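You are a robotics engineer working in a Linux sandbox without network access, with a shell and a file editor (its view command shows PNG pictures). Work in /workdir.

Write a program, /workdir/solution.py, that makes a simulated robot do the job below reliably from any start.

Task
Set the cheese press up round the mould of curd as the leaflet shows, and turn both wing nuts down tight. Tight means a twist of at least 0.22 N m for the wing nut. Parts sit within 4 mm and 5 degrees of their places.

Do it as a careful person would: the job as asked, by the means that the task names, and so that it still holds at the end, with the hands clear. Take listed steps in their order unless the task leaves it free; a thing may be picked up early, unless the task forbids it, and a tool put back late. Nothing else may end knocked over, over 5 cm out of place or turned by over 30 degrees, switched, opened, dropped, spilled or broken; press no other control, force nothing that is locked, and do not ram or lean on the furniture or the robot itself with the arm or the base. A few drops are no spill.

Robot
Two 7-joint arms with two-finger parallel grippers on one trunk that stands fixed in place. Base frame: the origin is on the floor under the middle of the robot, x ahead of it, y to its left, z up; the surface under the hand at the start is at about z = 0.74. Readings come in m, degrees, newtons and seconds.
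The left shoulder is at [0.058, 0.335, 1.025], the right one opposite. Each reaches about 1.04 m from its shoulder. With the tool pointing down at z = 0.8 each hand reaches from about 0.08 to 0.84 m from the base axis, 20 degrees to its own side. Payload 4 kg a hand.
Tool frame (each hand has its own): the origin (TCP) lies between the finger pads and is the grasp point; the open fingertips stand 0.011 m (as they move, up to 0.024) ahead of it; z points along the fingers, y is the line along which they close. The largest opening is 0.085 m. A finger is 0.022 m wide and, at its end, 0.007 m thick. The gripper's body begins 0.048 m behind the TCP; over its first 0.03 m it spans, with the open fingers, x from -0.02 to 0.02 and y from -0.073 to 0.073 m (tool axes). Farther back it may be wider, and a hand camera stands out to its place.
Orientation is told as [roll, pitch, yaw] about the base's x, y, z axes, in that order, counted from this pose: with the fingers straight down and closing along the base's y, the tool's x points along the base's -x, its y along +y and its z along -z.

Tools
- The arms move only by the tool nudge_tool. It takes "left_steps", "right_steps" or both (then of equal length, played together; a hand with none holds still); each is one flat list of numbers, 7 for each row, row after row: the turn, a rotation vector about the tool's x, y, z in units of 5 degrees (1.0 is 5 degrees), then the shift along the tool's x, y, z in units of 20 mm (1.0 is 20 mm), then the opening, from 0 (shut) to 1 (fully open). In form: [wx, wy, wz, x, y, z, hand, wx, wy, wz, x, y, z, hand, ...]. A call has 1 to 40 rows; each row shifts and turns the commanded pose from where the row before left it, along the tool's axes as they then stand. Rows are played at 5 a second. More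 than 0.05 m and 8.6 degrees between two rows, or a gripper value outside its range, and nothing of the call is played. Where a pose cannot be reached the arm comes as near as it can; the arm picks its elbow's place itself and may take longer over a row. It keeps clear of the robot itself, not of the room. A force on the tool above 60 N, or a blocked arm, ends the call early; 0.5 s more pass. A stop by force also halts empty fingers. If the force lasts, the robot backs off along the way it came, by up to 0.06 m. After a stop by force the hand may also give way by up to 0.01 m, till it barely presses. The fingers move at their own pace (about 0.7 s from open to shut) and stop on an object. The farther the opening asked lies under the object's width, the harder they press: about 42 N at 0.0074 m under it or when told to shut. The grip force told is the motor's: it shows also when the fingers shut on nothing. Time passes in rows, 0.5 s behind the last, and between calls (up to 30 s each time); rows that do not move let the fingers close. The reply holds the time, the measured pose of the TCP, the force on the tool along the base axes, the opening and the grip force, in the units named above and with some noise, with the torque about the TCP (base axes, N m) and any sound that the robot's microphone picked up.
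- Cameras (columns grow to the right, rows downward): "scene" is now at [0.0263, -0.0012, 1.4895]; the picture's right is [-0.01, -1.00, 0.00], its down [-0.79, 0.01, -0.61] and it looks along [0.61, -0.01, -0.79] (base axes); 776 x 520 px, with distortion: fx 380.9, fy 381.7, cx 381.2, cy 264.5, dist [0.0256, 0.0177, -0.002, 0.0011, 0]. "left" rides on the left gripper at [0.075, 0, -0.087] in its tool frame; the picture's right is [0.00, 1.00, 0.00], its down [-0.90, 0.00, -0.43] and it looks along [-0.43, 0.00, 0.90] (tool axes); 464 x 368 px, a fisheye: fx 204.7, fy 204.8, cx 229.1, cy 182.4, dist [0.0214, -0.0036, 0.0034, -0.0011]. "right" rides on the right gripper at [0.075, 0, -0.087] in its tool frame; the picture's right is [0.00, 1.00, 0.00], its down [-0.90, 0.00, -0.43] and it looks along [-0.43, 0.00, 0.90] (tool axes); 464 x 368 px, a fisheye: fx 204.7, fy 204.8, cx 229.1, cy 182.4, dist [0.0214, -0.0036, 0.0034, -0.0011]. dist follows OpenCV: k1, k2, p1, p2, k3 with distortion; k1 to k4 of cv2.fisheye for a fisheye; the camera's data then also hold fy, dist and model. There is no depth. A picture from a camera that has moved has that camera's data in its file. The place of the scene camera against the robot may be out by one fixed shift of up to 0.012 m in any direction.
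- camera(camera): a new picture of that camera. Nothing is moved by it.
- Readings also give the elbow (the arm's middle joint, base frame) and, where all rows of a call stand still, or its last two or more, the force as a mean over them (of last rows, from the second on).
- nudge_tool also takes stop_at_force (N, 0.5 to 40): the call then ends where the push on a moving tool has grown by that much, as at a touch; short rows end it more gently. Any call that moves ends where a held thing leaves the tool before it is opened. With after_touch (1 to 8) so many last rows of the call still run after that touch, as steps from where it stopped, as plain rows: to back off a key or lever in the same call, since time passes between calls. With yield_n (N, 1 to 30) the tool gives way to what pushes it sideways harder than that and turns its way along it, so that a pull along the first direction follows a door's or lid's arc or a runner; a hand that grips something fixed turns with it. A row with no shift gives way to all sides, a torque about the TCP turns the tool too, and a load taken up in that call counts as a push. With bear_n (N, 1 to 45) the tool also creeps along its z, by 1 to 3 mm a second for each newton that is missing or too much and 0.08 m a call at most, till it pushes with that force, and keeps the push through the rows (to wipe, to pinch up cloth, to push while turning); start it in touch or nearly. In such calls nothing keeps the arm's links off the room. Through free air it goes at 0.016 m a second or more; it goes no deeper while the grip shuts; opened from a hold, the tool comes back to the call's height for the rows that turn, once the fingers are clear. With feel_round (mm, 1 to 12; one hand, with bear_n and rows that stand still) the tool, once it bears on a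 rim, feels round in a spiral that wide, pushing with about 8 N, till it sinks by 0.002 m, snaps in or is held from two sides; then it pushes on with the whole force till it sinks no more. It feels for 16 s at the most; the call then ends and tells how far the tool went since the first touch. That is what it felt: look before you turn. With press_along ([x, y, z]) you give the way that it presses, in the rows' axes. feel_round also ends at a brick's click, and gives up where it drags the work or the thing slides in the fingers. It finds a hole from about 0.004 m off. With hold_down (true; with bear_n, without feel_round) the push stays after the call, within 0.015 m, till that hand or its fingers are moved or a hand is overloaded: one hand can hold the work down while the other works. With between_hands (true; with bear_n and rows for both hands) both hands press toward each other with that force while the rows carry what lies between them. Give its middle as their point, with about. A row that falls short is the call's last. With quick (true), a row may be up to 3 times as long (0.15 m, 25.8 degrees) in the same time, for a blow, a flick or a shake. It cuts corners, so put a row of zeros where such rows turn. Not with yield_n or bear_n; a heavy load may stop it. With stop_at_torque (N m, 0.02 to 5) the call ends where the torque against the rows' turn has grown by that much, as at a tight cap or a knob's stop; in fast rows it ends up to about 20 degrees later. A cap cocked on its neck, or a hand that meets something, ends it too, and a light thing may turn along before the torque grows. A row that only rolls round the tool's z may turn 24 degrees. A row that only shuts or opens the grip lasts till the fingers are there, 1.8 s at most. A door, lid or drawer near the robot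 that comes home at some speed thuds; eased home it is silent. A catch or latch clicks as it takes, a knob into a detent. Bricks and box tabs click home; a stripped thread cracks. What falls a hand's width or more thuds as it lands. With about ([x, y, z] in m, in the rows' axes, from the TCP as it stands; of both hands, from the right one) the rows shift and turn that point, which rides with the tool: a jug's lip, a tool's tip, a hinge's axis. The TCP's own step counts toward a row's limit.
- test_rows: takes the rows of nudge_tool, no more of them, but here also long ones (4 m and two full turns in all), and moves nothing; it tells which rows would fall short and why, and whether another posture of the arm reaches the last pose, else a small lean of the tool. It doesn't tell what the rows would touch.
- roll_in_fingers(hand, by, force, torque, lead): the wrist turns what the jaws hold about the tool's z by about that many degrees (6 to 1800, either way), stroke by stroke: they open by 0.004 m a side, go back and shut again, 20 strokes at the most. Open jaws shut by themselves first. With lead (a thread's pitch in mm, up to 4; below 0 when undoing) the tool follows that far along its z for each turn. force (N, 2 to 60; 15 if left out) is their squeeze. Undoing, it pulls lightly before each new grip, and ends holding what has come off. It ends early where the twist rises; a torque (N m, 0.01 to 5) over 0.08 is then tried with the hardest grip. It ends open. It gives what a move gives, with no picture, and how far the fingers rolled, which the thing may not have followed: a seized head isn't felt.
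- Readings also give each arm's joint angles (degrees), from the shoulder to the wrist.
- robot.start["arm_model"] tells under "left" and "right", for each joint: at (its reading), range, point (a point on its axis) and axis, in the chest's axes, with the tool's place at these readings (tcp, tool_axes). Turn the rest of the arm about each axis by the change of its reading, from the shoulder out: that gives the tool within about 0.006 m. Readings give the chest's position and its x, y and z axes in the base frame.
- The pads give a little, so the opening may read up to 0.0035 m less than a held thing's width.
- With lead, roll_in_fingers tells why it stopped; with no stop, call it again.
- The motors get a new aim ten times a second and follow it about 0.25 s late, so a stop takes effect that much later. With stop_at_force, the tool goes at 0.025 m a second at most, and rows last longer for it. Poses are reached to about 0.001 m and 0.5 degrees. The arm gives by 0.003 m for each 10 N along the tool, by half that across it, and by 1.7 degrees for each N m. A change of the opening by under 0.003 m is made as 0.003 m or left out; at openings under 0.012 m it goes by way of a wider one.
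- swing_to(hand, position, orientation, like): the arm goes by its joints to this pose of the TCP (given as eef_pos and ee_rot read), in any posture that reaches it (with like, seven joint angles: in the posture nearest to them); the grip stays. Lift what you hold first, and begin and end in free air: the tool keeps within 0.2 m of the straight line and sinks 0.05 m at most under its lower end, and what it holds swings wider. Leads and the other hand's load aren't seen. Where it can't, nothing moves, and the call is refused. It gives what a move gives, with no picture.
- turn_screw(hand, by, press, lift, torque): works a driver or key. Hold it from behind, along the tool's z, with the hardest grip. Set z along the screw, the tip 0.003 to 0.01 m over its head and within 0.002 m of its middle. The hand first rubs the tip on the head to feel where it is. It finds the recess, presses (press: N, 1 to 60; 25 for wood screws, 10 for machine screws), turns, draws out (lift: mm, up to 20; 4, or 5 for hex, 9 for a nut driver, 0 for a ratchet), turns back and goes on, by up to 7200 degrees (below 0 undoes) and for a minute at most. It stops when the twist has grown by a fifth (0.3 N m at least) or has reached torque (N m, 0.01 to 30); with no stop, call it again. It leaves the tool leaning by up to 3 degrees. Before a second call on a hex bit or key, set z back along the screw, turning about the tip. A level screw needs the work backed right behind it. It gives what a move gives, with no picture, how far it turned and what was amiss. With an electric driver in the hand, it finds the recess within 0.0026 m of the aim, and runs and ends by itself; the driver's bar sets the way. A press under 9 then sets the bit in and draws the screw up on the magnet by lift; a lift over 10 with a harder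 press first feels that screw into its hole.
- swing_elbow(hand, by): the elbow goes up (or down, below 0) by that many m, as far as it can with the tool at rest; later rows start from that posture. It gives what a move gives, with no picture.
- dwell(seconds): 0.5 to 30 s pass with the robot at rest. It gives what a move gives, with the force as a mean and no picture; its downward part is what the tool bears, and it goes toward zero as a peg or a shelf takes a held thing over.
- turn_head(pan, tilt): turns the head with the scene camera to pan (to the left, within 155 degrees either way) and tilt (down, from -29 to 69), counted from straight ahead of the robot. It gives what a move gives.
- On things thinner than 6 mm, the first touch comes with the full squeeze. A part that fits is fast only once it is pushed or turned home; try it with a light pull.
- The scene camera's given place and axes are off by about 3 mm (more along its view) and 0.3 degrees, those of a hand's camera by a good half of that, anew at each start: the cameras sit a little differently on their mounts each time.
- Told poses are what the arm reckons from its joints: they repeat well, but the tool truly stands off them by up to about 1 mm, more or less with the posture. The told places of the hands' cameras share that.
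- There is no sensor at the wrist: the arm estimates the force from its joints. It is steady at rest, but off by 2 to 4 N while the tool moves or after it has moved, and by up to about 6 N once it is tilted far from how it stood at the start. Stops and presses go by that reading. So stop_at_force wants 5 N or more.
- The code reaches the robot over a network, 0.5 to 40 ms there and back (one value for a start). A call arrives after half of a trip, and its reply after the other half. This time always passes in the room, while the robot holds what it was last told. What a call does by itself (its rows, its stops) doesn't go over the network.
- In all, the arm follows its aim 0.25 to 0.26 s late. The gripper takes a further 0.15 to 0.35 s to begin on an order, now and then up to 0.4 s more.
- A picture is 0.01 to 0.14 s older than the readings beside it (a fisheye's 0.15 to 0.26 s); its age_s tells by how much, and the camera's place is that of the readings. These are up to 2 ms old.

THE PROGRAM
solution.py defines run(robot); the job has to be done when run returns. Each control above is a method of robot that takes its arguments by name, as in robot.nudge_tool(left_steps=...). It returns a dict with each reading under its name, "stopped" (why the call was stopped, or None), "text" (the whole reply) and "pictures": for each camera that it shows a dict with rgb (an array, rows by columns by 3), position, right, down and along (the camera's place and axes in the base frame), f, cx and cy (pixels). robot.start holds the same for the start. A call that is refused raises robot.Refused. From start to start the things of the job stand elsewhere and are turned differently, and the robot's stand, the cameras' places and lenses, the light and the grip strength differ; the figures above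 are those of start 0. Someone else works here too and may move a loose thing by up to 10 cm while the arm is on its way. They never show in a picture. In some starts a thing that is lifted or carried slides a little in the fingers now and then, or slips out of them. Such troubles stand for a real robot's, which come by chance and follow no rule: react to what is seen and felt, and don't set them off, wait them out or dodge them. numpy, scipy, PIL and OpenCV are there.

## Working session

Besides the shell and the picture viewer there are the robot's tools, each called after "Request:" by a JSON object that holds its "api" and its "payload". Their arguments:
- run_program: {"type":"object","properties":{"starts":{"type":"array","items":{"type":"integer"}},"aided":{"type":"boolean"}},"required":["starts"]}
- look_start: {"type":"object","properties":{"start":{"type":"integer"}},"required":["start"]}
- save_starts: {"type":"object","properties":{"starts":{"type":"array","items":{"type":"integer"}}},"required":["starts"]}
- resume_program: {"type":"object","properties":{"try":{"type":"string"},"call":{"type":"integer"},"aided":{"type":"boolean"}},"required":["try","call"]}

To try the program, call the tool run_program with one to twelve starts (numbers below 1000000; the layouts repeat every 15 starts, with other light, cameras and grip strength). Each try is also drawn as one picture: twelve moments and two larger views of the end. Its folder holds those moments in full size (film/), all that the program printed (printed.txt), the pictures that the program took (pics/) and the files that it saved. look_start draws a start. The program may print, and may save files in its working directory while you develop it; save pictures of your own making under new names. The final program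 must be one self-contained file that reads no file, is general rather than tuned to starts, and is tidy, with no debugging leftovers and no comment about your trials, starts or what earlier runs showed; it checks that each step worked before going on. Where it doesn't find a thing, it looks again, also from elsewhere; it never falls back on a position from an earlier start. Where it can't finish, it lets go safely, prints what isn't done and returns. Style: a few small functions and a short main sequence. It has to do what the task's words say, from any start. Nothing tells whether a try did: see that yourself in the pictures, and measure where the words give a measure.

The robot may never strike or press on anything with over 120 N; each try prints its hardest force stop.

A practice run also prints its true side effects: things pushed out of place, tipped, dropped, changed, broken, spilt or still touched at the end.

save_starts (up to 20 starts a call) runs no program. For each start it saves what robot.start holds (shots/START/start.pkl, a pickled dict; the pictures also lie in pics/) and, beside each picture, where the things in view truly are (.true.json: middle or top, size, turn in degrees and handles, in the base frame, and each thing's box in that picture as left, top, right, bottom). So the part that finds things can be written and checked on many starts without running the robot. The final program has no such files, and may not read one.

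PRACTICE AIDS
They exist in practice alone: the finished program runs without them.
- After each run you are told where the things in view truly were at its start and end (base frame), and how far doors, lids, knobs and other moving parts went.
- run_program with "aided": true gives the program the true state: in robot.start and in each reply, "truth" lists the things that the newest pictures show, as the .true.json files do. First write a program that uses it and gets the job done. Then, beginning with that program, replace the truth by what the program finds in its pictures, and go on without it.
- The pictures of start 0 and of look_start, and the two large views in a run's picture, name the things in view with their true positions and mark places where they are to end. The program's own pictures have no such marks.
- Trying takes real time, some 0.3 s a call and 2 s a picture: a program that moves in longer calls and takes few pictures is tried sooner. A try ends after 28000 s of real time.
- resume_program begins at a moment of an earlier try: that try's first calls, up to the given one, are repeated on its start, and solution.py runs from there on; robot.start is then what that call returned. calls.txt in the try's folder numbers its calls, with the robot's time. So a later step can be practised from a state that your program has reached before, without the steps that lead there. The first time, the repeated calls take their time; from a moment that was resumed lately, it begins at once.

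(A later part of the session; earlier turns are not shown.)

```bash
cd /workdir && cat src/c0_outline.py src/c_parts.py
```

```text
# ---------------------------------------------------------------- outlines
# An outline is an array of points, each with its tangent and the way that the surface beside it faces.

def ring(radius, z, x=0.0, foot=False):
    out = level(np.linspace(0, 360, int(20 + 1200 * radius), endpoint=False))
    return np.stack([radius * out + [x, 0, z], np.cross(UP, out), out - 0.15 * UP if foot else UP + 0 * out], 1)


def path(corners, z, step=0.001, foot=False):
    """Straight edges from corner to corner, anticlockwise."""
    rows = []
    for a, b in zip(corners, corners[1:]):
        a, b = np.array([*a, z]), np.array([*b, z])
        count = int(np.ceil(np.linalg.norm(b - a) / step))
        face = np.cross(unit(b - a), UP) - 0.15 * UP if foot else UP
        rows += [(a + (b - a) * (k + 0.5) / count, unit(b - a), face) for k in range(count)]
    return np.array(rows)


def line(start, end, face, count):
    start, end = np.array(start), np.array(end)
    return np.array([(point, unit(end - start), face) for point in np.linspace(start, end, count + 2)[1:-1]])


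def rectangle(x, y, z, step, foot=False):
    return path([(x, y), (-x, y), (-x, -y), (x, -y), (x, y)], z, step, foot)


def drum(radius, height, *rings):
    return np.vstack([ring(radius, height), ring(radius, 0, foot=True), *(ring(*r) for r in rings)])


def bar(width, height):
    return np.vstack([rectangle(0.108, width / 2, height, 0.004), rectangle(0.108, width / 2, 0, 0.004, foot=True),
                      ring(0.0052, height, ROD_SPAN), ring(0.0052, height, -ROD_SPAN)])


def mirrored(outline, signs):
    return np.vstack([outline, outline * signs])


WING = np.array([(1.5, 8.3), (-4.5, 8.3), (-7.2, 8.3), (-5, 16), (4, 20.5), (11, 19), (11, 12.5), (1.5, 8.3)]) / 1000
LYING_NUT_OUTLINE = mirrored(np.vstack([path(WING[2:], 0.0103), path([(-0.011, 0.008), (-0.011, 0)], 0.014),
                                        path([(0.0005, 0.007), (0.0005, 0)], 0.014)]), [1, -1, 1])
WING_TOP = path([(0.0125, -0.002), (0.0195, -0.002), (0.0195, 0.002), (0.0125, 0.002)], 0.022)
NUT_OUTLINE = np.vstack([ring(0.0082, 0.0115), ring(0.0045, 0.0115), mirrored(WING_TOP, [-1, 1, 1])])
BOARD_OUTLINE = rectangle(0.1145, 0.0795, BOARD - TABLE - 0.002, 0.004)
TIP_OUTLINE = ring(0.0038, 0.0)
PAD_EDGES = np.array([[(9, 43, 11.4), (-11, 43, 11.4)], [(-11, 43, 10.4), (-11, 43, -21.6)],
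                      [(11, 44, 9.4), (11, 44, -22.6)], [(11, 49.6, -0.6), (11, 49.6, -22.6)],
                      [(11, 44, -26.4), (11, 49.6, -26.4)], [(11, 43, 8), (11, 49.6, 8)]]) / 1000
OPEN_PADS_OUTLINE = mirrored(np.vstack([line(*edge, -UP, 16) for edge in PAD_EDGES]), [1, -1, 1])


# ---------------------------------------------------------------- parts and plans

@dataclass(eq=False)
class Kind:
    """A sort of part. Its frame lies in the middle of its foot, x along its length."""
    name: str
    outline: np.ndarray
    radius: float
    height: float
    tint: tuple = None          # log red/green, log green/blue and log brightness, against the table; None is steel
    count: int = 1
    length: float = 0.0         # half the length of a part that is not round
    symmetry: int = 15          # a turn by so many degrees changes nothing
    seat: float = 0.0           # the height of its foot in the finished press
    entry: float = ROD_TIP      # the height at which its foot would strike something if it came down amiss
    width: float = 0.0          # what the fingers close on
    bite: float = 0.0012        # the height of the fingertips over its foot
    gap: float = 0.020          # how much wider the fingers open
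    grips: tuple = ((0, 0),)
    tilts: tuple = (25, 12, 37, 48)


@dataclass(eq=False)
class Part:
    kind: Kind
    frame: np.ndarray
    score: float = 1.0

    @property
    def place(self):
        return self.frame[:3, 3]


BASE = Kind('press base', BOARD_OUTLINE, 0.080, 0.030, (0.26, 0.30, 0.45), length=0.115, symmetry=180)
DISH = Kind('whey dish', drum(0.062, 0.020, (0.0597, 0.020)), 0.062, 0.020, (-0.48, -0.45, 0.0),
            seat=BOARD, entry=BOARD + 0.012, width=0.003, bite=0.009, gap=0.013,
            grips=((0, 0.0607), (0, -0.0607)), tilts=(15, 28, 40))
MOULD = Kind('cheese mould', drum(0.0483, 0.060, (0.0452, 0.060)), 0.0483, 0.060, (0.07, 0.15, 0.6),
             seat=BOARD + 0.004, entry=BOARD + 0.020, width=0.003, bite=0.042, gap=0.016,
             grips=((0, 0.0467), (0, -0.0467)), tilts=(15, 28, 40))
DISC = Kind('pressing disc', drum(0.0441, 0.008, (0.010, 0.031)), 0.044, 0.031, (0.17, 0.68, 0.5),
            seat=BOARD + 0.038, entry=BOARD + 0.064, width=0.020, bite=0.013)
BLOCK = Kind('pusher block', drum(0.0205, 0.036), 0.021, 0.036, (0.9, 0.23, -0.35),
             seat=BOARD + 0.048, entry=BOARD + 0.069, width=0.041, bite=0.012)
WOOD_BAR = Kind('wooden bar', bar(0.034, 0.018), 0.017, 0.018, (0.34, 0.22, -0.25), length=0.108, symmetry=180,
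                seat=BOARD + 0.084, width=0.034, bite=0.003, tilts=(20, 10, 30))
SPRING = Kind('spring', drum(0.0092, 0.032, (0.006, 0.032)), 0.0095, 0.032, (-0.38, 0.33, -0.45), count=2,
              seat=BOARD + 0.102, width=0.019, bite=0.012)
METAL_BAR = Kind('metal bar', bar(0.028, 0.010), 0.014, 0.010, length=0.108, symmetry=180,
                 seat=BOARD + 0.134, width=0.028, tilts=(20, 10, 30, 42))
COLLAR = Kind('brass collar', drum(0.0106, 0.009, (0.0049, 0.009)), 0.0105, 0.009, (0.23, 0.55, 0.0), count=2,
              seat=BOARD + 0.144, width=0.021)
NUT = Kind('wing nut', NUT_OUTLINE, 0.0083, 0.022, count=2, length=0.021, symmetry=180,
           seat=BOARD + 0.160, width=0.0166, bite=0.002, tilts=(20, 10, 30))
LYING_NUT = Kind('wing nut', LYING_NUT_OUTLINE, 0.021, 0.017, symmetry=360,
                 width=0.042, bite=0.0015, grips=((0.004, 0),), tilts=(-30, -38, 0, 25, 40))
ORDER = [DISH, MOULD, DISC, BLOCK, WOOD_BAR, SPRING, METAL_BAR, COLLAR, NUT]

FINGER = np.array([[0.006, 0.004, -0.005, 0.005], [-0.006, 0.004, -0.005, 0.005],
                   [0.0, 0.009, -0.025, 0.012], [0.0, 0.018, -0.050, 0.015]])
BODY = np.array([[0, 0.05, -0.068, 0.022], [0, -0.05, -0.068, 0.022], [0, 0, -0.07, 0.024], [0, 0, -0.11, 0.042],
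                 [0, 0, -0.16, 0.047], [0, 0, -0.21, 0.047], [0, 0, -0.26, 0.047], [0, 0, -0.31, 0.05],
                 [0.075, 0, -0.10, 0.026], [0.05, 0.025, -0.165, 0.03], [0.05, -0.025, -0.165, 0.03]])


def hold_at(point, heading, tilt, width):
    """The tool over a point, with the fingers' lowest corner at the point's height."""
    tool, lean = tool_pose([0, 0, 0], heading, tilt), np.sin(np.radians(tilt))
    end = apply(tool, [-0.014 * lean, 0, fingertip(width)])
    return shifted(tool, point + UP * (0.011 - 0.014 * abs(lean)) * abs(lean) - end)


def holds(kind):
    """The ways to hold a part, as tool poses in its frame; the favoured ones come first."""
    leans = [(0, tilt) for tilt in kind.tilts]
    if kind is LYING_NUT:
        leans = [(180, 60), (180, 52)] + leans + [(180, tilt) for tilt in (0, 25, 40)]
    return [(hold_at(np.array([*grip, kind.bite]), heading, tilt, kind.width), 0.4 * rank + 20 * abs(grip[0]))
            for rank, (heading, tilt) in enumerate(leans) for grip in kind.grips]


def spins(frame, step):
    return [frame @ pose(yaw=yaw) for yaw in range(0, 360, step)]


def posts(part):
    """A part as upright cylinders: rows of x, y, radius, top."""
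    kind = part.kind
    end = max(kind.length - kind.radius, 0)
    return [[*apply(part.frame, [x, 0, 0])[:2], kind.radius, part.place[2] + kind.height]
            for x in np.linspace(-end, end, 1 + 2 * int(end / 0.012))]


def bulk(part):
    """Points whose hull holds a part."""
    return np.array([[x, y, z] + radius * out for x, y, radius, top in posts(part) for z in (part.place[2], top)
                     for out in level(np.arange(0, 360, 30))])


def crowding(tool, opening, obstacles):
    """How near the hand comes to the obstacles and the table (0 is well clear)."""
    finger = FINGER + [0, opening / 2, fingertip(opening), 0]
    balls = np.vstack([BODY, finger, finger * [1, -1, 1, 1]])
    centres = apply(tool, balls[:, :3])
    aside = np.linalg.norm(centres[:, None, :2] - obstacles[:, :2], axis=-1) - obstacles[:, 2]
    clear = np.hypot(np.maximum(aside, 0), np.maximum(centres[:, 2:] - obstacles[:, 3], 0)).min(1)
    clear[:len(BODY)] = np.minimum(clear, centres[:, 2] - TABLE)[:len(BODY)]
    return beyond(0.014, clear - balls[:, 3], 0.004).sum()


@dataclass
class Plan:
    cost: float
    arm: Arm
    hold: np.ndarray
    source: np.ndarray
    goal: np.ndarray


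def plan_move(arms, part, goals, obstacles):
    """Chooses the arm, the hold and the turn of the part at both ends."""
    kind = part.kind

    def easiest(arm, hold, frames, opening, rise):
        def cost(frame):
            tool = frame @ hold
            others = obstacles[np.linalg.norm(obstacles[:, :2] - frame[:2, 3], axis=1) > 0.006]
            high = shifted(tool, UP * max(0.03, rise - frame[2, 3]))
            return crowding(tool, opening, others) + max(arm.best_posture(t)[1] for t in (tool, high))
        return min(((cost(frame), frame) for frame in frames), key=lambda c: c[0])

    plans = []
    for arm in arms:
        for hold, liking in holds(kind):
            take, source = easiest(arm, hold, spins(part.frame, kind.symmetry), kind.width + kind.gap, TABLE)
            if take < 200:
                rise = ROD_TIP + 0.015 if goals[0][2, 3] > TABLE + 0.1 else TABLE
                put, goal = easiest(arm, hold, goals, kind.width + 0.008, rise)
                plans.append(Plan(liking + take + put, arm, hold, source, goal))
    return min(plans, key=lambda plan: plan.cost, default=None)
```

```bash
cd /workdir && cat src/d_view.py src/e_find.py
```

```text
# ---------------------------------------------------------------- pictures

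class View:
    """A picture with its camera's model, corrected for the error of its mount."""

    def __init__(self, picture, tool=None, mount_error=None):
        self.picture, self.tool = picture, tool
        self.rgb = picture['rgb'].astype(np.float32)
        self.clear = np.ones(self.rgb.shape[:2], np.float32)
        self.mount(mount_error)

    def hide(self, points):
        """Leaves out the part of the picture that a convex thing covers."""
        blot(self.clear, self.project(points), 1)

    def hide_hand(self, opening):
        y, z = opening / 2, fingertip(opening)
        pad = [(y + 0.001, z), (y + 0.008, z), (y + 0.014, z - 0.012), (y + 0.016, z - 0.04), (y + 0.001, z - 0.04)]
        link = [(y + 0.002, z - 0.038), (y + 0.016, z - 0.032), (y + 0.03, z - 0.045), (0.07, -0.085), (0.006, -0.085)]
        body = [(0.0, -0.05), (0.04, -0.05), (0.06, -0.1), (0.0, -0.1)]
        for side in (1, -1):
            for half, corners in ((0.011, pad), (0.015, link), (0.018, body)):
                self.hide(apply(self.tool, [(x, side * y, z) for x in (-half, half) for y, z in corners]))
        rows, columns = np.indices(self.clear.shape)
        self.clear[np.hypot(columns - self.picture['cx'], rows - self.picture['cy']) > 1.07 * self.picture['f']] = 0

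    def mount(self, error):
        left, _, right = np.linalg.svd([self.picture[axis] for axis in ('right', 'down', 'along')])
        self.axes, self.centre = left @ right, np.array(self.picture['position'])
        if error is not None:
            self.centre = self.centre + self.tool[:3, :3] @ error[:3]
            self.axes = Rotation.from_rotvec(self.tool[:3, :3] @ error[3:]).apply(self.axes)
        return self

    def project(self, points):
        p = self.picture
        x, y, z = np.moveaxis((points - self.centre) @ self.axes.T, -1, 0)
        if p['model'] == 'fisheye':
            radius = np.hypot(x, y) + 1e-12
            angle = np.arctan2(radius, z)
            scale = angle * np.polyval([*p['dist'][::-1], 1], angle ** 2) / radius
            u, v = x * scale, y * scale
        else:
            k1, k2, p1, p2, k3 = p['dist']
            x, y = x / np.maximum(z, 1e-3), y / np.maximum(z, 1e-3)
            r2 = x * x + y * y
            scale = np.polyval([k3, k2, k1, 1], np.minimum(r2, 3))
            u = x * scale + 2 * p1 * x * y + p2 * (r2 + 2 * x * x)
            v = y * scale + 2 * p2 * x * y + p1 * (r2 + 2 * y * y)
        return np.stack([u * p['f'] + p['cx'], v * p['fy'] + p['cy']], -1) - 0.5

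    @cached_property
    def edges(self):
        """The colour gradients' tensor at twice the picture's size, on a scale that ignores the exposure."""
        image = cv2.resize(np.sqrt(self.rgb + 8), None, fx=2, fy=2, interpolation=cv2.INTER_CUBIC)
        image = cv2.GaussianBlur(image / np.sqrt(np.percentile(self.rgb, 70) + 8), (0, 0), 1.2)
        gx, gy = (cv2.Sobel(image, cv2.CV_32F, *d, scale=0.25) for d in ((1, 0), (0, 1)))
        return np.stack([(gx * gx).mean(-1), (gx * gy).mean(-1), (gy * gy).mean(-1)], -1)

    def edge_strength(self, pixels, normals):
        """How sharply the picture changes along the normals, less what it does across them."""
        xx, xy, yy = np.moveaxis(sample(self.edges, 2 * pixels + 0.5), -1, 0)
        along = xx * normals[..., 0] ** 2 + 2 * xy * normals[..., 0] * normals[..., 1] + yy * normals[..., 1] ** 2
        return np.maximum(np.sqrt(np.abs(along)) - np.sqrt(np.abs(xx + yy - along)), 0) * sample(self.clear, pixels)

    def trace(self, outline, frame):
        """The points of an outline that face the camera, and their normals in the picture."""
        points = apply(frame, outline[:, 0])
        tangents, faces = (outline[:, k] @ frame[:3, :3].T for k in (1, 2))
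        shown = np.sum(faces * (self.centre - points), 1) > 0
        along = self.project(points + 1e-4 * tangents) - self.project(points)
        return outline[shown, 0], unit(along[shown, ::-1] * [1, -1])

    def match(self, outline, frame, shifts=np.zeros((1, 3))):
        """How well an outline lies on the picture's edges (0 to 1), for each of some small shifts."""
        points, normals = self.trace(outline, frame)
        pixels = self.project(apply(frame, points) + 1e-4 * np.eye(4, 3)[:, None])
        pixels = np.float32(pixels[3] + np.tensordot(shifts, (pixels[:3] - pixels[3]) / 1e-4, 1))
        strength = self.edge_strength(pixels, np.float32(normals))
        seen = np.maximum(sample(self.clear, pixels).sum(1), 0.4 * len(points))
        return np.sum(strength / (strength + 0.04), 1) / seen

    def shows(self, outline, frame):
        """The share of an outline that is in plain view."""
        return sample(self.clear, self.project(apply(frame, outline[None, :, 0]))).mean()

    def nearest_edges(self, outline, frame, reach):
        """For the points of an outline: the edge found within reach pixels, and its weight."""
        points, normals = self.trace(outline, frame)
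        pixels, steps = self.project(apply(frame, points)), np.arange(-reach, reach + 0.01, 0.125)
        strength = self.edge_strength(pixels[:, None] + steps[:, None] * normals[:, None], normals[:, None])
        peaks = np.zeros_like(strength)
        peaks[:, 1:-1] = strength[:, 1:-1] * (strength[:, 1:-1] >= np.maximum(strength[:, 2:], strength[:, :-2]))
        best = (peaks * np.exp(-(steps / reach) ** 2)).argmax(1)
        height = peaks[np.arange(len(best)), best]
        return points, normals, pixels + steps[best, None] * normals, height / (height + 0.04)


def sample(image, pixels):
    pixels = np.clip(pixels, -9, 9999).astype(np.float32)
    return cv2.remap(image, pixels[..., 0], pixels[..., 1], cv2.INTER_LINEAR)


def blot(image, points, margin):
    hull = cv2.convexHull(np.int32(np.round(points)))
    cv2.fillConvexPoly(image, hull, 0.0)
    cv2.polylines(image, [hull], True, 0.0, 2 * margin)


def moved(frame, change):
    """A frame shifted and turned by six numbers, in its own axes."""
    step = pose(change[:3])
    step[:3, :3] = Rotation.from_rotvec(change[3:]).as_matrix()
    return frame @ step


def adjust(scene, doubt):
    """Least squares on edges. scene(x) gives (view, outline, frame) rows; doubt is the spread of each x."""
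    doubt, x = np.array(doubt, float), np.zeros(len(doubt))
    for reach in (2.5, 1.5, 1.0):
        found = [view.nearest_edges(outline, frame, reach) for view, outline, frame in scene(x * doubt)]

        def misfit(x):
            errors = np.concatenate([weights * np.sum((view.project(apply(frame, points)) - edges) * normals, 1)
                                     for (view, _, frame), (points, normals, edges, weights)
                                     in zip(scene(x * doubt), found)]) / (0.2 * reach)
            return np.r_[np.sign(errors) * np.sqrt(np.log1p(errors ** 2)) / 2, x]

        x = least_squares(misfit, x, max_nfev=15).x
    return x * doubt


def fit(view, outline, frame, reach, doubt, yaws=(0,)):
    """Lays an outline on the picture, within reach of a frame. Gives the frame and the match."""
    step = np.linalg.norm(frame[:3, 3] - view.centre) / view.picture['f']
    grid = np.arange(-int(reach / step), int(reach / step) + 1) * step
    shifts = np.array([(x, y, 0) for x in grid for y in grid if np.hypot(x, y) <= reach])
    frames = [frame @ pose(yaw=yaw) for yaw in yaws]
    matches = np.array([view.match(outline, turned, shifts) for turned in frames])
    turn, shift = np.unravel_index(matches.argmax(), matches.shape)
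    frame = shifted(frames[turn], shifts[shift])
    frame = moved(frame, adjust(lambda x: [(view, outline, moved(frame, x))], doubt))
    return frame, view.match(outline, frame)[0]


def mount_error_of(picture, tool):
    """How far a hand's camera sits off its told place, from where it sees the open finger pads."""
    view = View(picture, tool)
    shifts = np.mgrid[-5:5.1:0.5, -5:5.1:0.5, -7:7.1:1].reshape(3, -1).T / 1000
    rough = np.r_[-shifts[view.match(OPEN_PADS_OUTLINE, tool, shifts @ tool[:3, :3].T).argmax()], 0, 0, 0]
    return rough + adjust(lambda x: [(view.mount(rough + x), OPEN_PADS_OUTLINE, tool)], [0.002] * 6)


# ---------------------------------------------------------------- finding things

CELL = 0.0025
CELLS = np.stack(np.meshgrid(np.arange(0.2, 1.2, CELL), np.arange(-0.75, 0.75, CELL), [TABLE], indexing='ij'), -1)[:, :, 0]


def likeness(tint, nominal):
    spread = 0.05 + 0.33 * np.hypot(*nominal[:2])
    off = np.sum(((tint - nominal) / [spread, spread, 0.3 + spread * 1.5]) ** 2, -1)
    return 1 / (1 + off ** 2)


def blurred(image, metres):
    return cv2.GaussianBlur(np.float32(image), (0, 0), metres / CELL)


def mean_under(shape, image):
    return cv2.filter2D(np.float32(image), -1, np.float32(shape / shape.sum()), borderType=cv2.BORDER_CONSTANT)


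class Chart:
    """What a view shows of the table, laid out flat, in colours measured against the table's own."""

    def __init__(self, view, table):
        self.view = view
        near = np.linalg.norm(CELLS[..., :2] - view.centre[:2], axis=-1) < 1.7 * (view.centre[2] - TABLE)
        window = ndimage.find_objects(near.astype(int))[0]
        self.cells = CELLS[window]
        self.seen = np.float32(near[window] & (sample(view.clear, view.project(self.cells)) > 0.9))
        self.table_colour = np.median(self.colours(0)[(self.seen > 0) & table[window]], 0)
        self.flat = self.tint(0.005)
        self.bare = (np.linalg.norm(self.flat[..., :2], axis=-1) < 0.1) & (abs(self.flat[..., 2] + 0.3) < 0.75)

    def colours(self, height):
        return blurred(sample(self.view.rgb, self.view.project(self.cells + UP * height)), 0.0015) + 6

    def tint(self, height):
        r, g, b = np.moveaxis(np.log(self.colours(height) / self.table_colour), -1, 0)
        return np.dstack([r - g, g - b, (r + g + b) / 3])

    def claim(self, points):
        """Leaves out the part of the table that a known thing covers."""
        rays = points - self.view.centre
        ends = self.view.centre + rays * ((TABLE + 0.005 - self.view.centre[2]) / np.minimum(rays[:, 2:], -0.02))
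        blot(self.seen, (ends - self.cells[0, 0])[:, 1::-1] / CELL, 3)

    def tall_things(self, base):
        """Large bright things behind the press, such as the leaflet, as posts that rise away from their edges."""
        offset = self.cells - base[:3, 3]
        covered = ~self.bare & (self.flat[..., 2] > -0.6) & (self.seen > 0) & (offset[..., 0] > 0.08)
        depth = ndimage.distance_transform_edt(ndimage.binary_fill_holes(blurred(covered, 0.008) > 0.45)) * CELL
        depth *= ndimage.maximum_filter(depth, 25) > 0.02
        chosen = ((depth > 0) & (depth < 0.12) & (abs(offset[..., 1]) < SIDE_ROOM))[::6, ::6]
        places, depth = self.cells[::6, ::6][chosen], depth[::6, ::6][chosen]
        return np.column_stack([places[:, :2], 0.008 + 0 * depth, np.minimum(TABLE + 0.04 + 4 * depth, TABLE + 0.27)])

    def spots(self, kind):
        """The likeliest places for a kind: its colour within its shape, and bare table all round."""
        if kind.tint:
            alike, plain = likeness(self.tint(kind.height / 2), kind.tint), self.bare
        else:
            contrast = blurred(np.hypot(*np.gradient(self.flat[..., 2])) * self.seen, 0.005)
            grey = np.linalg.norm(blurred(self.flat, 0.004)[..., :2] - 0.04, axis=-1) < 0.12
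            alike, plain = grey * np.clip(contrast / 0.05 - 0.3, 0, 1), self.bare & (contrast < 0.05)
        alike, plain = alike * self.seen, np.where(self.seen, plain, 0.7)
        long = kind.length > 0.05
        radius, margin = kind.radius if long or kind.tint else 0.016, 0.012 + 0.5 * kind.height
        reach = int((np.hypot(kind.length, radius) + margin) / CELL) + 4
        x, y = np.mgrid[-reach:reach + 1, -reach:reach + 1] * CELL
        yaws, scores = np.arange(0, 180, 6 if long else 180), []
        for c, s, _ in level(yaws):
            out = (np.maximum(abs(c * x + s * y) - kind.length, abs(c * y - s * x) - radius) if long
                   else np.hypot(x, y) - radius)
            scores.append(mean_under(out < 0, alike) * mean_under(abs(out - margin) < 0.005, plain))
        score, turn = np.max(scores, 0), np.argmax(scores, 0)
        smooth = blurred(score, kind.height / 4)
        peaks = np.argwhere((smooth == ndimage.maximum_filter(smooth, 21)) & (score > 0.15))
        found = [Part(kind, pose(self.cells[i, j], yaws[turn[i, j]]), score[i, j]) for i, j in peaks]
        return sorted(found, key=lambda part: -part.score)[:2]

    def examine(self, spot):
        """Lays the outline on a spot; the score then tells of both colour and shape."""
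        tries = [(spot.kind, np.arange(-9, 10, 1.5) if spot.kind.length else [0])]
        if spot.kind is NUT:
            tries = [(NUT, range(0, 180, 12)), (LYING_NUT, range(0, 360, 12))]
        parts = []
        for kind, yaws in tries:
            doubt = [0.003, 0.003, 0, 0, 0, 0.1 * (len(yaws) > 1)]
            frame, match = fit(self.view, kind.outline, spot.frame, 0.009 + kind.height / 5, doubt, yaws)
            parts.append(Part(kind, frame, match * np.sqrt(spot.score)))
        return max(parts, key=lambda part: part.score)


def find(charts, kind):
    """The best sighting of a kind, or None."""
    parts = [chart.examine(spot) for chart in charts for spot in chart.spots(kind)]
    return max((part for part in parts if part.score > THRESHOLD), key=lambda part: part.score, default=None)


THRESHOLD = 0.25
```

```bash
cd /workdir && cat src/x_lib.py src/x_aided.py src/x_nut.py src/x_survey.py; echo ------; cat dev.py; echo -----; cat t10.py; echo ----; cat t3.py; echo; cat vw.py
```

```text
import pickle
np.set_printoptions(precision=4, suppress=True, linewidth=170)
KINDS=[DISH,MOULD,DISC,BLOCK,WOOD_BAR,SPRING,METAL_BAR,COLLAR,NUT]
N=[0]
TN=dict(zip(KINDS+[LYING_NUT,BASE],['whey dish','cheese mould','yellow pressing disc','red pusher block','wooden pressing bar','spring','metal top bar','brass collar','wing nut','wing nut','cheese press base']))
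def shot(arm,tag,cam=None,**kw):
    r=arm.robot.camera(camera=cam or arm.name); N[0]+=1
    pickle.dump(dict(pic=r['pictures'][cam or arm.name],tag=tag,tool=arm.pose,w=arm.width,side=arm.name,truth=r.get('truth'),**kw),open(f'v{N[0]:03d}_{tag}.pkl','wb'))
    return r['truth']
def say(a,tag):
    print(tag,a.name,'t',a.reply['time_s'],'p',a.pose[:3,3],'err',np.round((a.pose-a.aim)[:3,3]*1000,1),'F',a.force,'M',a.moment,'w',a.width,'j',np.round(a.joints),(a.reply['stopped'] or '')[:60])
def to_part(t):
    k=[k for k in KINDS if TN[k]==t['name']]
    if not k: return None
    k=k[0]; c=t['centre']
    if k is NUT and t['tilt']>60: return Part(LYING_NUT,pose([c[0],c[1],t['foot_top_z'][0]],t['yaw']-90))
    return Part(k,pose([c[0],c[1],c[2]-k.height/2],t['yaw']))
def near(truth,name,c):
    L=[t for t in truth if t['name']==name.replace('lying ','')]
    if not L: print('   NOT LISTED',name); return None
    return min(L,key=lambda t:np.linalg.norm(np.array(t['centre'])-c))
def brief(t): return t and (t['name'],t['centre'],t['yaw'],t['tilt'],t['foot_top_z'])

import pickle
np.set_printoptions(precision=4, suppress=True, linewidth=170)
KINDS=[DISH,MOULD,DISC,BLOCK,WOOD_BAR,SPRING,METAL_BAR,COLLAR,NUT]
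N=[0]
def shot(arm,tag,cam=None,**kw):
    r=arm.robot.camera(camera=cam or arm.name); N[0]+=1
    pickle.dump(dict(pic=r['pictures'][cam or arm.name],tag=tag,tool=arm.pose,w=arm.width,side=arm.name,truth=r.get('truth'),**kw),open(f'v{N[0]:03d}_{tag}.pkl','wb'))
    return r['truth']
def say(a,tag):
    print(tag,a.name,'t',a.reply['time_s'],'p',a.pose[:3,3],'err',np.round((a.pose-a.aim)[:3,3]*1000,1),'F',a.force,'M',a.moment,'w',a.width,'j',np.round(a.joints),(a.reply['stopped'] or '')[:60])
def to_part(t):
    k=[k for k in KINDS if k.name==t['name']]
    if not k: return None
    k=k[0]; c=t['centre']
    if k is NUT and t['tilt']>60: return Part(LYING_NUT,pose([c[0],c[1],t['foot_top_z'][0]],t['yaw']-90))
    return Part(k,pose([c[0],c[1],c[2]-k.height/2],t['yaw']))
def near(truth,name,c):
    L=[t for t in truth if t['name']==name.replace('lying ','')]
    if not L: print('   NOT LISTED',name); return None
    return min(L,key=lambda t:np.linalg.norm(np.array(t['centre'])-c))
def brief(t): return t and (t['name'],t['centre'],t['yaw'],t['tilt'],t['foot_top_z'])
LAST=[dict(name='cheese press base',centre=[.61,0,0],yaw=-90,tilt=0,foot_top_z=0)]
def base_of(truth):
    LAST.extend(t for t in truth if t['name']=='cheese press base'); t=LAST[-1]
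    return pose([*t['centre'][:2],TABLE],t['yaw']+180)
def press_posts(base):
    o=[[*apply(base,[x,y,0])[:2],0.04,BOARD] for x in (-.08,-.04,0,.04,.08) for y in (-.045,.045)]
    return o+[[*apply(base,[x,0,0])[:2],0.005,ROD_TIP] for x in (-ROD_SPAN,ROD_SPAN)]
class World: pass
def obstacles(W,part):
    return np.array(press_posts(W.base)+[p for q in W.parts if q is not part for p in posts(q)]+W.fixed)
def take(W,part,goals):
    for k in range(3):
        plan=plan_move(W.arms,part,goals,obstacles(W,part)); a=plan.arm; kind=part.kind
        tool=plan.source@plan.hold
        print('plan',kind.name,round(plan.cost,1),a.coordinates(tool),a.coordinates(plan.goal@plan.hold))
        for b in W.arms:
            if b is not a and b.aim[0,3]>0.4: b.park()
        a.opening=min(OPEN,kind.width+kind.gap+0.02)
        a.travel(shifted(tool@pose([0,0,-0.04]),UP*0.04)); say(a,'hover')
        T=shot(a,'pick_'+kind.name.split()[-1]); t=near(T,kind.name,part.place) or near(shot(a,'scene','scene'),kind.name,part.place); new=to_part(t) if t else part
        d=new.place-part.place; part.frame=new.frame
        if np.linalg.norm(d)<0.01: break
    tool=shifted(tool,d*[1,1,0])
    a.opening=kind.width+kind.gap
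    a.move(shifted(tool,UP*0.035)); a.move(tool,step=0.008); say(a,'at')
    a.grip(0); say(a,'shut')
    a.move(shifted(tool,UP*0.04),step=0.015); say(a,'lift')
    print('   ',brief(near(a.reply['truth'],kind.name,part.place)))
    return plan
def put(W,part,plan):
    a=plan.arm; kind=part.kind; tool=plan.goal@plan.hold
    co=a.coordinates(tool); top=shifted(tool,UP*(ROD_TIP+0.012-plan.goal[2,3]))
    off=-0.035*level(co[3]) if not kind.length else -0.04*level(0)
    a.travel(shifted(top,off)); say(a,'look')
    T=shot(a,'put_'+kind.name.split()[-1],hold=plan.hold)
    t=near(T,kind.name,a.pose[:3,3])
    if t is None or np.linalg.norm(t['centre']-a.pose[:3,3])>0.09: t=near(shot(a,'scene','scene'),kind.name,a.pose[:3,3])
    if t is None or np.linalg.norm(t['centre']-a.pose[:3,3])>0.09: t=dict(name='guess',centre=(a.pose@np.linalg.inv(plan.hold))[:3,3],yaw=0,tilt=0,foot_top_z=0)
    print('   ',brief(t),'expected',(a.pose@np.linalg.inv(plan.hold))[:3,3])
    b=base_of(T); goal=b@np.linalg.inv(W.base)@plan.goal; W.base=b
    d=(goal[:3,3]-t['centre'])*[1,1,0]
    tool=shifted(tool,(a.pose[:3,3]+d-tool[:3,3])*[1,1,0])
    entry=ROD_TIP-goal[2,3] if goal[2,3]>TABLE+0.1 else {DISC:0.025,BLOCK:0.023}.get(kind,0.01)
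    if entry<0.1 and goal[2,3]<TABLE+0.1: a.move(shifted(a.aim,d))
    a.settle(shifted(tool,UP*(entry+0.004))); say(a,'over')
    T=shot(a,'over_'+kind.name.split()[-1],hold=plan.hold); print('   ',brief(near(T,kind.name,a.pose[:3,3])))
    a.move(shifted(a.aim,-UP*(entry+0.004+0.006)),step=0.002,stop_at_force=6); say(a,'down')
    print('    depth vs plan',round((a.pose[2,3]-tool[2,3])*1000,1),brief(near(a.reply['truth'],kind.name,a.pose[:3,3])))
    a.grip(kind.width+0.010)
    a.move(shifted(a.aim,UP*0.03),step=0.015); a.opening=0.07 if kind.width>0.01 else a.opening
    a.move(shifted(a.aim,UP*0.05-0.02*level(co[3])))
    T=shot(a,'set_'+kind.name.split()[-1]); t=near(T,kind.name,goal[:3,3]); print('   SET',brief(t),base_of(T)[:2,3],LAST[-1]['yaw'])
    W.parts.remove(part)
def stand(W,part):
    goals=[pose([part.place[0],part.place[1],TABLE+0.011],yaw,-90)@pose([0,0,-0.0085]) for yaw in range(0,360,15)]
    plan=take(W,part,goals); a=plan.arm; tool=plan.goal@plan.hold
    a.travel(shifted(tool,UP*0.03)); shot(a,'held_lying',hold=plan.hold)
    a.move(shifted(tool,UP*0.004)); a.move(shifted(tool,-UP*0.001),step=0.002,stop_at_force=6); say(a,'stood')
    a.grip(0.06); a.move(shifted(a.aim,UP*0.05)); t=near(shot(a,'stood'),'wing nut',part.place); print('   ',brief(t))
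    new=to_part(t); part.kind,part.frame=new.kind,new.frame
def run(robot):
    W=World(); W.arms=[Arm(robot,'left'),Arm(robot,'right')]
    for a in W.arms: a.opening=OPEN; a.park(); say(a,'park')
    base_of(robot.start['truth']); T=shot(W.arms[0],'scene','scene'); W.base=base_of(T)
    W.parts=[p for p in map(to_part,T) if p]
    lf=([t for t in T if t['name']=='leaflet']+[dict(centre=[.9,.29,0],yaw=-90)])[0]; print(lf); L=pose(lf['centre'],lf['yaw'])
    W.fixed=[[*apply(L,[x,y,0])[:2],0.02,z] for x in np.linspace(-.2,.2,15) for y,z in ((-.076,.8),(-.05,.9),(-.02,1.0))]
    for a in W.arms:
        for h,t in ((0,25),(-80*a.side,25),(80*a.side,25)):
            c=W.base[:3,3]*[1,1,0]+UP*1.03-0.035*level(h); tool=tool_pose(c,h,t)
            a.travel(a.lifted(tool)); say(a,'cal'); shot(a,'cal')
        a.park()
    for kind in KINDS:
        ps=sorted([p for p in W.parts if p.kind is kind or (kind is NUT and p.kind is LYING_NUT)],key=lambda p:-p.place[1])
        for p,x in zip(ps,(ROD_SPAN,-ROD_SPAN) if len(ps)==2 else (0,)):
            if p.kind is LYING_NUT: stand(W,p)
            goals=spins(W.base@pose([x,0,kind.seat]),180 if kind.length>0.1 else 15)
            put(W,p,take(W,p,goals))
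    for a in W.arms: a.park()
    shot(a,'scene','scene')
def still(a):
    a.read(a.robot.dwell(seconds=0.6)); return a.moment[2]
def run(robot):
    arms=[Arm(robot,'left'),Arm(robot,'right')]
    for a,y in zip(arms,(0.088,-0.088)):
        T=shot(a,'scene','scene'); c=np.array([0.61,y,0.94]); t=near(T,'wing nut',c); print(brief(t))
        mid=azimuth_of(c-a.shoulder)
        h=mid+110+((t['yaw']-mid-110+90)%180-90)
        z=0.930+0.003+fingertip(0.022)
        a.opening=0.05
        a.travel(tool_pose([0.61,y,z+0.05],mid,0))
        a.move(tool_pose([0.61,y,z+0.05],h,0),turn=22)
        a.settle(tool_pose([0.61,y,z],h,0)); say(a,'down')
        done=False
        for k in range(16):
            a.grip(0.022); p=a.aim[:3,3]
            if k<10:
                a.move(tool_pose(p,h-110,0),turn=23); a.move(tool_pose(p,h-219,0),turn=23)
                print(k,brief(near(a.reply['truth'],'wing nut',c)),a.reply['time_s'])
            else:
                for d in range(39,220,15):
                    a.move(tool_pose(p,h-d,0),turn=8); m1=still(a); w=a.width; t=near(a.reply['truth'],'wing nut',c); yaw=a.coordinates(a.pose)[3]
                    a.grip(0.028); m2=still(a)
                    mb=near(a.reply['truth'],'metal top bar',c)
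                    print(k,d,'dM',round(m1-m2,3),'m',m1,'w',w,'hand',round(yaw,1),t['yaw'],t['foot_top_z'],'bar',mb['yaw'],mb['tilt'],mb['centre'],a.force,a.reply.get('sound'))
                    if abs(m1-m2)>0.33: done=True; break
                    a.grip(0.022)
            a.grip(0.05)
            if done: break
            a.move(tool_pose(p,h-110,0),turn=23); a.move(tool_pose(p-UP*0.0006,h,0),turn=23)
        print(a.reply['text'])
        a.move(shifted(a.aim,UP*0.05)); T=shot(a,'nut_after')
        for t in T: print('   ',brief(t))
        a.park()
def run(robot):
    arms=[Arm(robot,'left'),Arm(robot,'right')]
    for a in arms: a.opening=OPEN; a.park()
    T=shot(arms[0],'scene','scene'); B=base_of(T+robot.start['truth'])
    for a in arms:
        a.travel(a.lifted(tool_pose([B[0,3]-0.09,B[1,3]+0.23*a.side,1.05],0,25))); a.read(robot.dwell(seconds=0.5)); say(a,'over'); shot(a,'over')
------
import glob,pickle,time
exec(''.join(open(f'/workdir/src/{n}.py').read() for n in ('a_head','b_arm','c0_outline','c_parts','d_view','e_find','x_lib')))
from PIL import Image, ImageDraw
from mont import mont
def load(f): return pickle.load(open(f,'rb'))
def draw(view,items,half=None,s=4,label=''):
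    uv=np.vstack([view.project(apply(fr,view.trace(o,fr)[0])) for o,fr in items[:1]])
    c=(uv.max(0)+uv.min(0))/2; h=half or (uv.max(0)-uv.min(0)).max()/2+10
    x0,y0=np.round(c-h).astype(int); n=int(2*h); s=300/n
    im=Image.fromarray(view.picture['rgb']).crop((x0,y0,x0+n,y0+n)).resize((300,300),Image.BICUBIC); d=ImageDraw.Draw(im)
    for (o,fr),col in zip(items,((255,0,0),(0,255,255),(255,255,0))):
        for u,v in (view.project(apply(fr,view.trace(o,fr)[0]))-[x0,y0]+0.5)*s: d.ellipse([u-1,v-1,u+1,v+1],fill=col)
    d.text((2,2),label,fill=(255,255,0)); return im
FLAT=[0.005,0.005,0,0,0,0.1]
def calib(views,base,tips=True):
    def scene(x):
        b=moved(base,np.r_[x[6:8],0,0,0,x[8]])
        return [(v.mount(x[:6]),BOARD_OUTLINE,b) for v in views]
    x=adjust(scene,[.002]*3+[.0005]*3+[.01,.01,.05])
    return x
class R: pass
_cal={}
def mount(run,side):
    s=int(run.split('start')[1].split('/')[0])
    if (s,side) not in _cal:
        r=R(); r.start=pickle.load(open(f'/workdir/shots/{s}/start.pkl','rb')); a=Arm(r,side); _cal[s,side]=mount_error_of(r.start['pictures'][side],a.pose)
    return _cal[s,side]
def view_of(f):
    d=load(f)
    if d['pic']['model']!='fisheye': return View(d['pic']),d
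    v=View(d['pic'],d['tool'],d['mount'] if 'mount' in d else mount(f,d['side'])); v.hide_hand(d['w']); return v,d
def ortho(v,c,z,half,n=500,g=0.6):
    s=np.linspace(half,-half,n); X,Y=np.meshgrid(s,s,indexing='ij')
    im=cv2.remap(v.rgb,*[a.astype('float32') for a in np.moveaxis(v.project(np.stack([X+c[0],Y+c[1],0*X+z],-1)),-1,0)],cv2.INTER_CUBIC)
    return Image.fromarray((255*np.clip(im/255,0,1)**g).astype('uint8'))
-----
exec(open('dev.py').read())
import sys
from collections import defaultdict
THRESHOLD=0.0
table=(abs(CELLS[...,0]-0.62)<0.2)&(abs(CELLS[...,1])<0.45)
GOOD,BAD,MISS=defaultdict(list),defaultdict(list),defaultdict(list)
def hull(p): return apply(p.frame,p.kind.outline[:,0])
for s in range(int(sys.argv[1]),int(sys.argv[2])):
    fs=sorted(glob.glob(f'runs/015_start{s}/v*.pkl')); T=sum([load(f)['truth'] for f in fs],[])
    P=[]
    for t in T:
        p=Part(BASE,pose([*t['centre'][:2],TABLE],t['yaw'])) if t['name']=='cheese press base' else to_part(t)
        if p and not any(np.linalg.norm(p.place-q.place)<0.005 for q in P): P.append(p)
    t0=time.time()
    C=[Chart(view_of(f)[0],table) for f in fs]
    rough=find(C[:1],BASE); base=find(C[1:],BASE); C[0].view.centre+=base.place-rough.place; C[0]=Chart(C[0].view,table)
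    for c in C:
        c.claim(np.vstack([hull(base),hull(base)*[1,1,0]+UP*TABLE]))
        for x in (-1,1): c.claim(apply(base.frame,np.vstack([ring(0.004,z,x*ROD_SPAN)[:,0] for z in (0.03,ROD_TIP-TABLE)])))
    for kind in ORDER:
        Q=[p for p in P if p.kind.name==kind.name]
        for k in range(kind.count):
            e=find(C,kind)
            if not e: MISS[kind.name].append(s); continue
            q=min(Q,key=lambda q:np.linalg.norm(q.place-e.place)); dd=np.linalg.norm((q.place-e.place)[:2])
            dy=abs((azimuth_of(e.frame[:,0])-azimuth_of(q.frame[:,0])+q.kind.symmetry/2)%q.kind.symmetry-q.kind.symmetry/2) if q.kind.symmetry>15 else 0
            if dd<0.025: GOOD[kind.name].append((e.score,dd*1000,dy if e.kind is q.kind else 999))
            else: MISS[kind.name].append((s,round(e.score,2),tuple(e.place[:2].round(2))))
            for c in C: c.claim(bulk(e))
    t1=time.time()-t0
    O=C[0].tall_things(base.frame); im=np.clip(C[0].colours(0),0,255).astype('uint8'); im[C[0].seen==0]//=2
    for x,y,r,z in O: cv2.circle(im,(int((y-C[0].cells[0,0,1])/CELL),int((x-C[0].cells[0,0,0])/CELL)),1,(255,int((z-TABLE)*900),0),-1)
    Image.fromarray(im[::-1,::-1]).save(f'pics/o{s}.png')
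    for kind in ORDER:
        e=find(C,kind)
        if e: BAD[kind.name].append((round(e.score,2),s,tuple(e.place[:2].round(2))))
print('time',t1)
for k in sorted(GOOD):
    X=np.array(GOOD[k]); print(k,len(X),'score',np.percentile(X[:,0],[0,20,50]).round(2),'err',np.percentile(X[:,1],[50,100]).round(0),'yaw',np.percentile(X[:,2],[50,80,100]).round(0),'bad',sorted(BAD[k])[::-1][:3],'miss',MISS[k][:5])
----
exec(open('dev.py').read())
B=pose([.61,0,TABLE],90)
ims=[]
for run in ('010_start1',):
  cal={}
  for side in ('left','right'):
    D=[d for d in map(load,sorted(glob.glob(f'runs/{run}/*cal.pkl'))) if d['side']==side]
    cal[side]=calib([View(d['pic'],d['tool']) for d in D],B)[:6]
  seq=[DISH,MOULD,DISC,BLOCK,WOOD_BAR,SPRING,SPRING,METAL_BAR,COLLAR,COLLAR,NUT,NUT]
  for f,kind in zip(sorted(glob.glob(f'runs/{run}/*_put_*.pkl')),seq):
    d=load(f); v=View(d['pic'],d['tool'],cal[d['side']])
    prior=d['tool']@np.linalg.inv(d['hold'])
    t=near(d['truth'],kind.name,prior[:3,3]); tp=to_part(t).place if t else prior[:3,3]*np.nan
    fr,m=fit(v,kind.outline,prior,0.003,[.002,.002,.0005,.02,.02,.02 if kind.length else 0])
    top=apply(fr,[0,0,kind.height/2])
    out=f"{f[-20:]:22} prior-true {np.round((prior[:3,3]-tp)*1000,1)} fit-true {np.round((top-t['centre'])*1000,1) if t else None} tilt {np.degrees(np.arccos(fr[2,2])):.1f} {t and t['tilt']} m {m:.2f}"
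    items=[(kind.outline,fr)]
    for sx in (1,-1):
        T=B@pose([sx*ROD_SPAN,0,ROD_TIP-TABLE])
        ang=np.degrees(np.arccos(unit(v.centre-T[:3,3])[2]))
        if ang<27: tt,m=fit(v,TIP_OUTLINE,T,0.003,[.002,.002,0,0,0,0]); out+=f" tip{sx} {ang:.0f}deg {np.round((tt-T)[:2,3]*1000,1)} {m:.2f}"; items.append((TIP_OUTLINE,tt))
    print(out); ims.append(draw(v,items,half=45 if kind.radius<0.012 else None,label=f[-18:]))
  for f in sorted(glob.glob(f'runs/{run}/*_pick_*.pkl')):
    d=load(f); v=View(d['pic'],d['tool'],cal[d['side']])
    c=apply(d['tool'],[0,0,0.06])
    P=[p for p in map(to_part,d['truth']) if p]
    nm=f.split('_')[-1][:-4]
    P=[p for p in P if p.kind.name.split()[-1]==nm]
    if not P: continue
    p=min(P,key=lambda p:np.linalg.norm(p.place-c)); p.frame[2,3]=TABLE
    fr,m=fit(v,p.kind.outline,p.frame,0.006,[.003,.003,0,0,0,.1 if p.kind.symmetry>15 else 0])
    print(f"{f[-20:]:22} {np.round((fr-p.frame)[:3,3]*1000,1)} yaw {wrap(azimuth_of(fr[:,0])-azimuth_of(p.frame[:,0])):.1f} m {m:.2f}")
    ims.append(draw(v,[(p.kind.outline,fr)],label=f[-18:]))
mont(ims,'pics/a.png',7)

import pickle,glob,sys,numpy as np
from PIL import Image, ImageDraw
from mont import mont
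def load(f): return pickle.load(open(f,'rb'))
def im(f,crop=None,s=1.0):
    i=Image.fromarray(load(f)['pic']['rgb'])
    if crop: i=i.crop(crop)
    i=i.resize((int(i.width*s),int(i.height*s)),Image.BICUBIC)
    ImageDraw.Draw(i).text((3,3),f.split('/')[-1],fill=(255,255,0))
    return i
if __name__=='__main__':
    fs=sum([sorted(glob.glob(g)) for g in sys.argv[1].split(',')],[])
    s=float(sys.argv[2]) if len(sys.argv)>2 else 1.0
    cols=int(sys.argv[3]) if len(sys.argv)>3 else 4
    crop=eval(sys.argv[4]) if len(sys.argv)>4 else None
    mont([im(f,crop,s) for f in fs],'pics/a.png',cols)
```

View /workdir/start0/pics/000_scene.png

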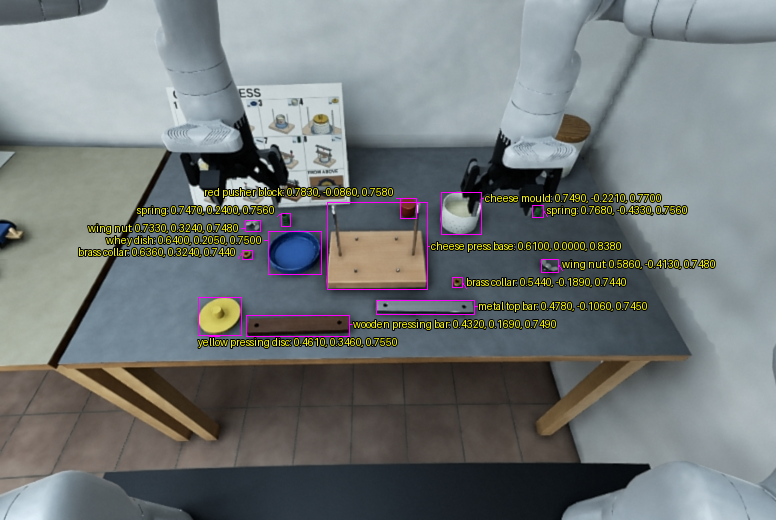

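```bash
cd /workdir && ls runs; for r in runs/013* runs/014*; do echo == $r; cut -c1-150 $r/printed.txt | awk 'NR<4 || /dM/' | tail -42; done | cut -c1-130 | tail -75; cat tplan.py
```

```text
002_start1
003_start6
004_start0
005_start0
006_start1
007_start0
008_start0
009_start0
009_start1
010_start0
010_start1
011_start1
012_start1
015_start15
015_start16
015_start17
015_start18
015_start19
015_start20
015_start21
015_start22
015_start23
015_start24
015_start25
015_start26
== runs/013*
== runs/014*
import pickle,json,glob,sys,time
exec(open('solution.py').read())
for s in range(15):
    T={}
    for f in glob.glob(f'shots/{s}/pics/*.true.json'):
        d=json.load(open(f)); L=d if isinstance(d,list) else d.get('things',d)
        for t in L: T[(t['name'],tuple(t['centre']))]=t
    T=list(T.values())
    if s==5: T.append(dict(name='cheese press base',centre=[.71,-.05,0],yaw=-90))
    class R: start=pickle.load(open(f'shots/{s}/start.pkl','rb'))
    W=World(); W.arms=[Arm(R,'left'),Arm(R,'right')]; W.base=base_of(T); W.parts=[p for p in map(to_part,T) if p]; W.fixed=[]
    out=[]; t0=time.time()
    for kind in KINDS:
        ps=sorted([p for p in W.parts if p.kind is kind or (kind is NUT and p.kind is LYING_NUT)],key=lambda p:-p.place[1])
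        for p,x in zip(ps,(ROD_SPAN,-ROD_SPAN) if len(ps)==2 else (0,)):
            goals=spins(W.base@pose([x,0,kind.seat]),180 if kind.length>0.1 else 15)
            if p.kind is LYING_NUT: goals=[pose([p.place[0],p.place[1],TABLE+0.011],yaw,-90)@pose([0,0,-0.0085]) for yaw in range(0,360,15)]
            pl=plan_move(W.arms,p,goals,obstacles(W,p))
            if pl is None: out.append(kind.name[-4:]+' NONE')
            else:
                c=pl.arm.coordinates(pl.source@pl.hold); d=pl.arm.coordinates(pl.goal@pl.hold)
                out.append(f"{kind.name[-4:]} {pl.arm.name[0]}{pl.cost:.0f} {c[3]:.0f}/{c[4]:.0f}>{d[3]:.0f}")
            W.parts.remove(p)
    print(s,round(time.time()-t0),' | '.join(out))cut: 'runs/013*/printed.txt': No such file or directory
cut: 'runs/014*/printed.txt': No such file or directory
```

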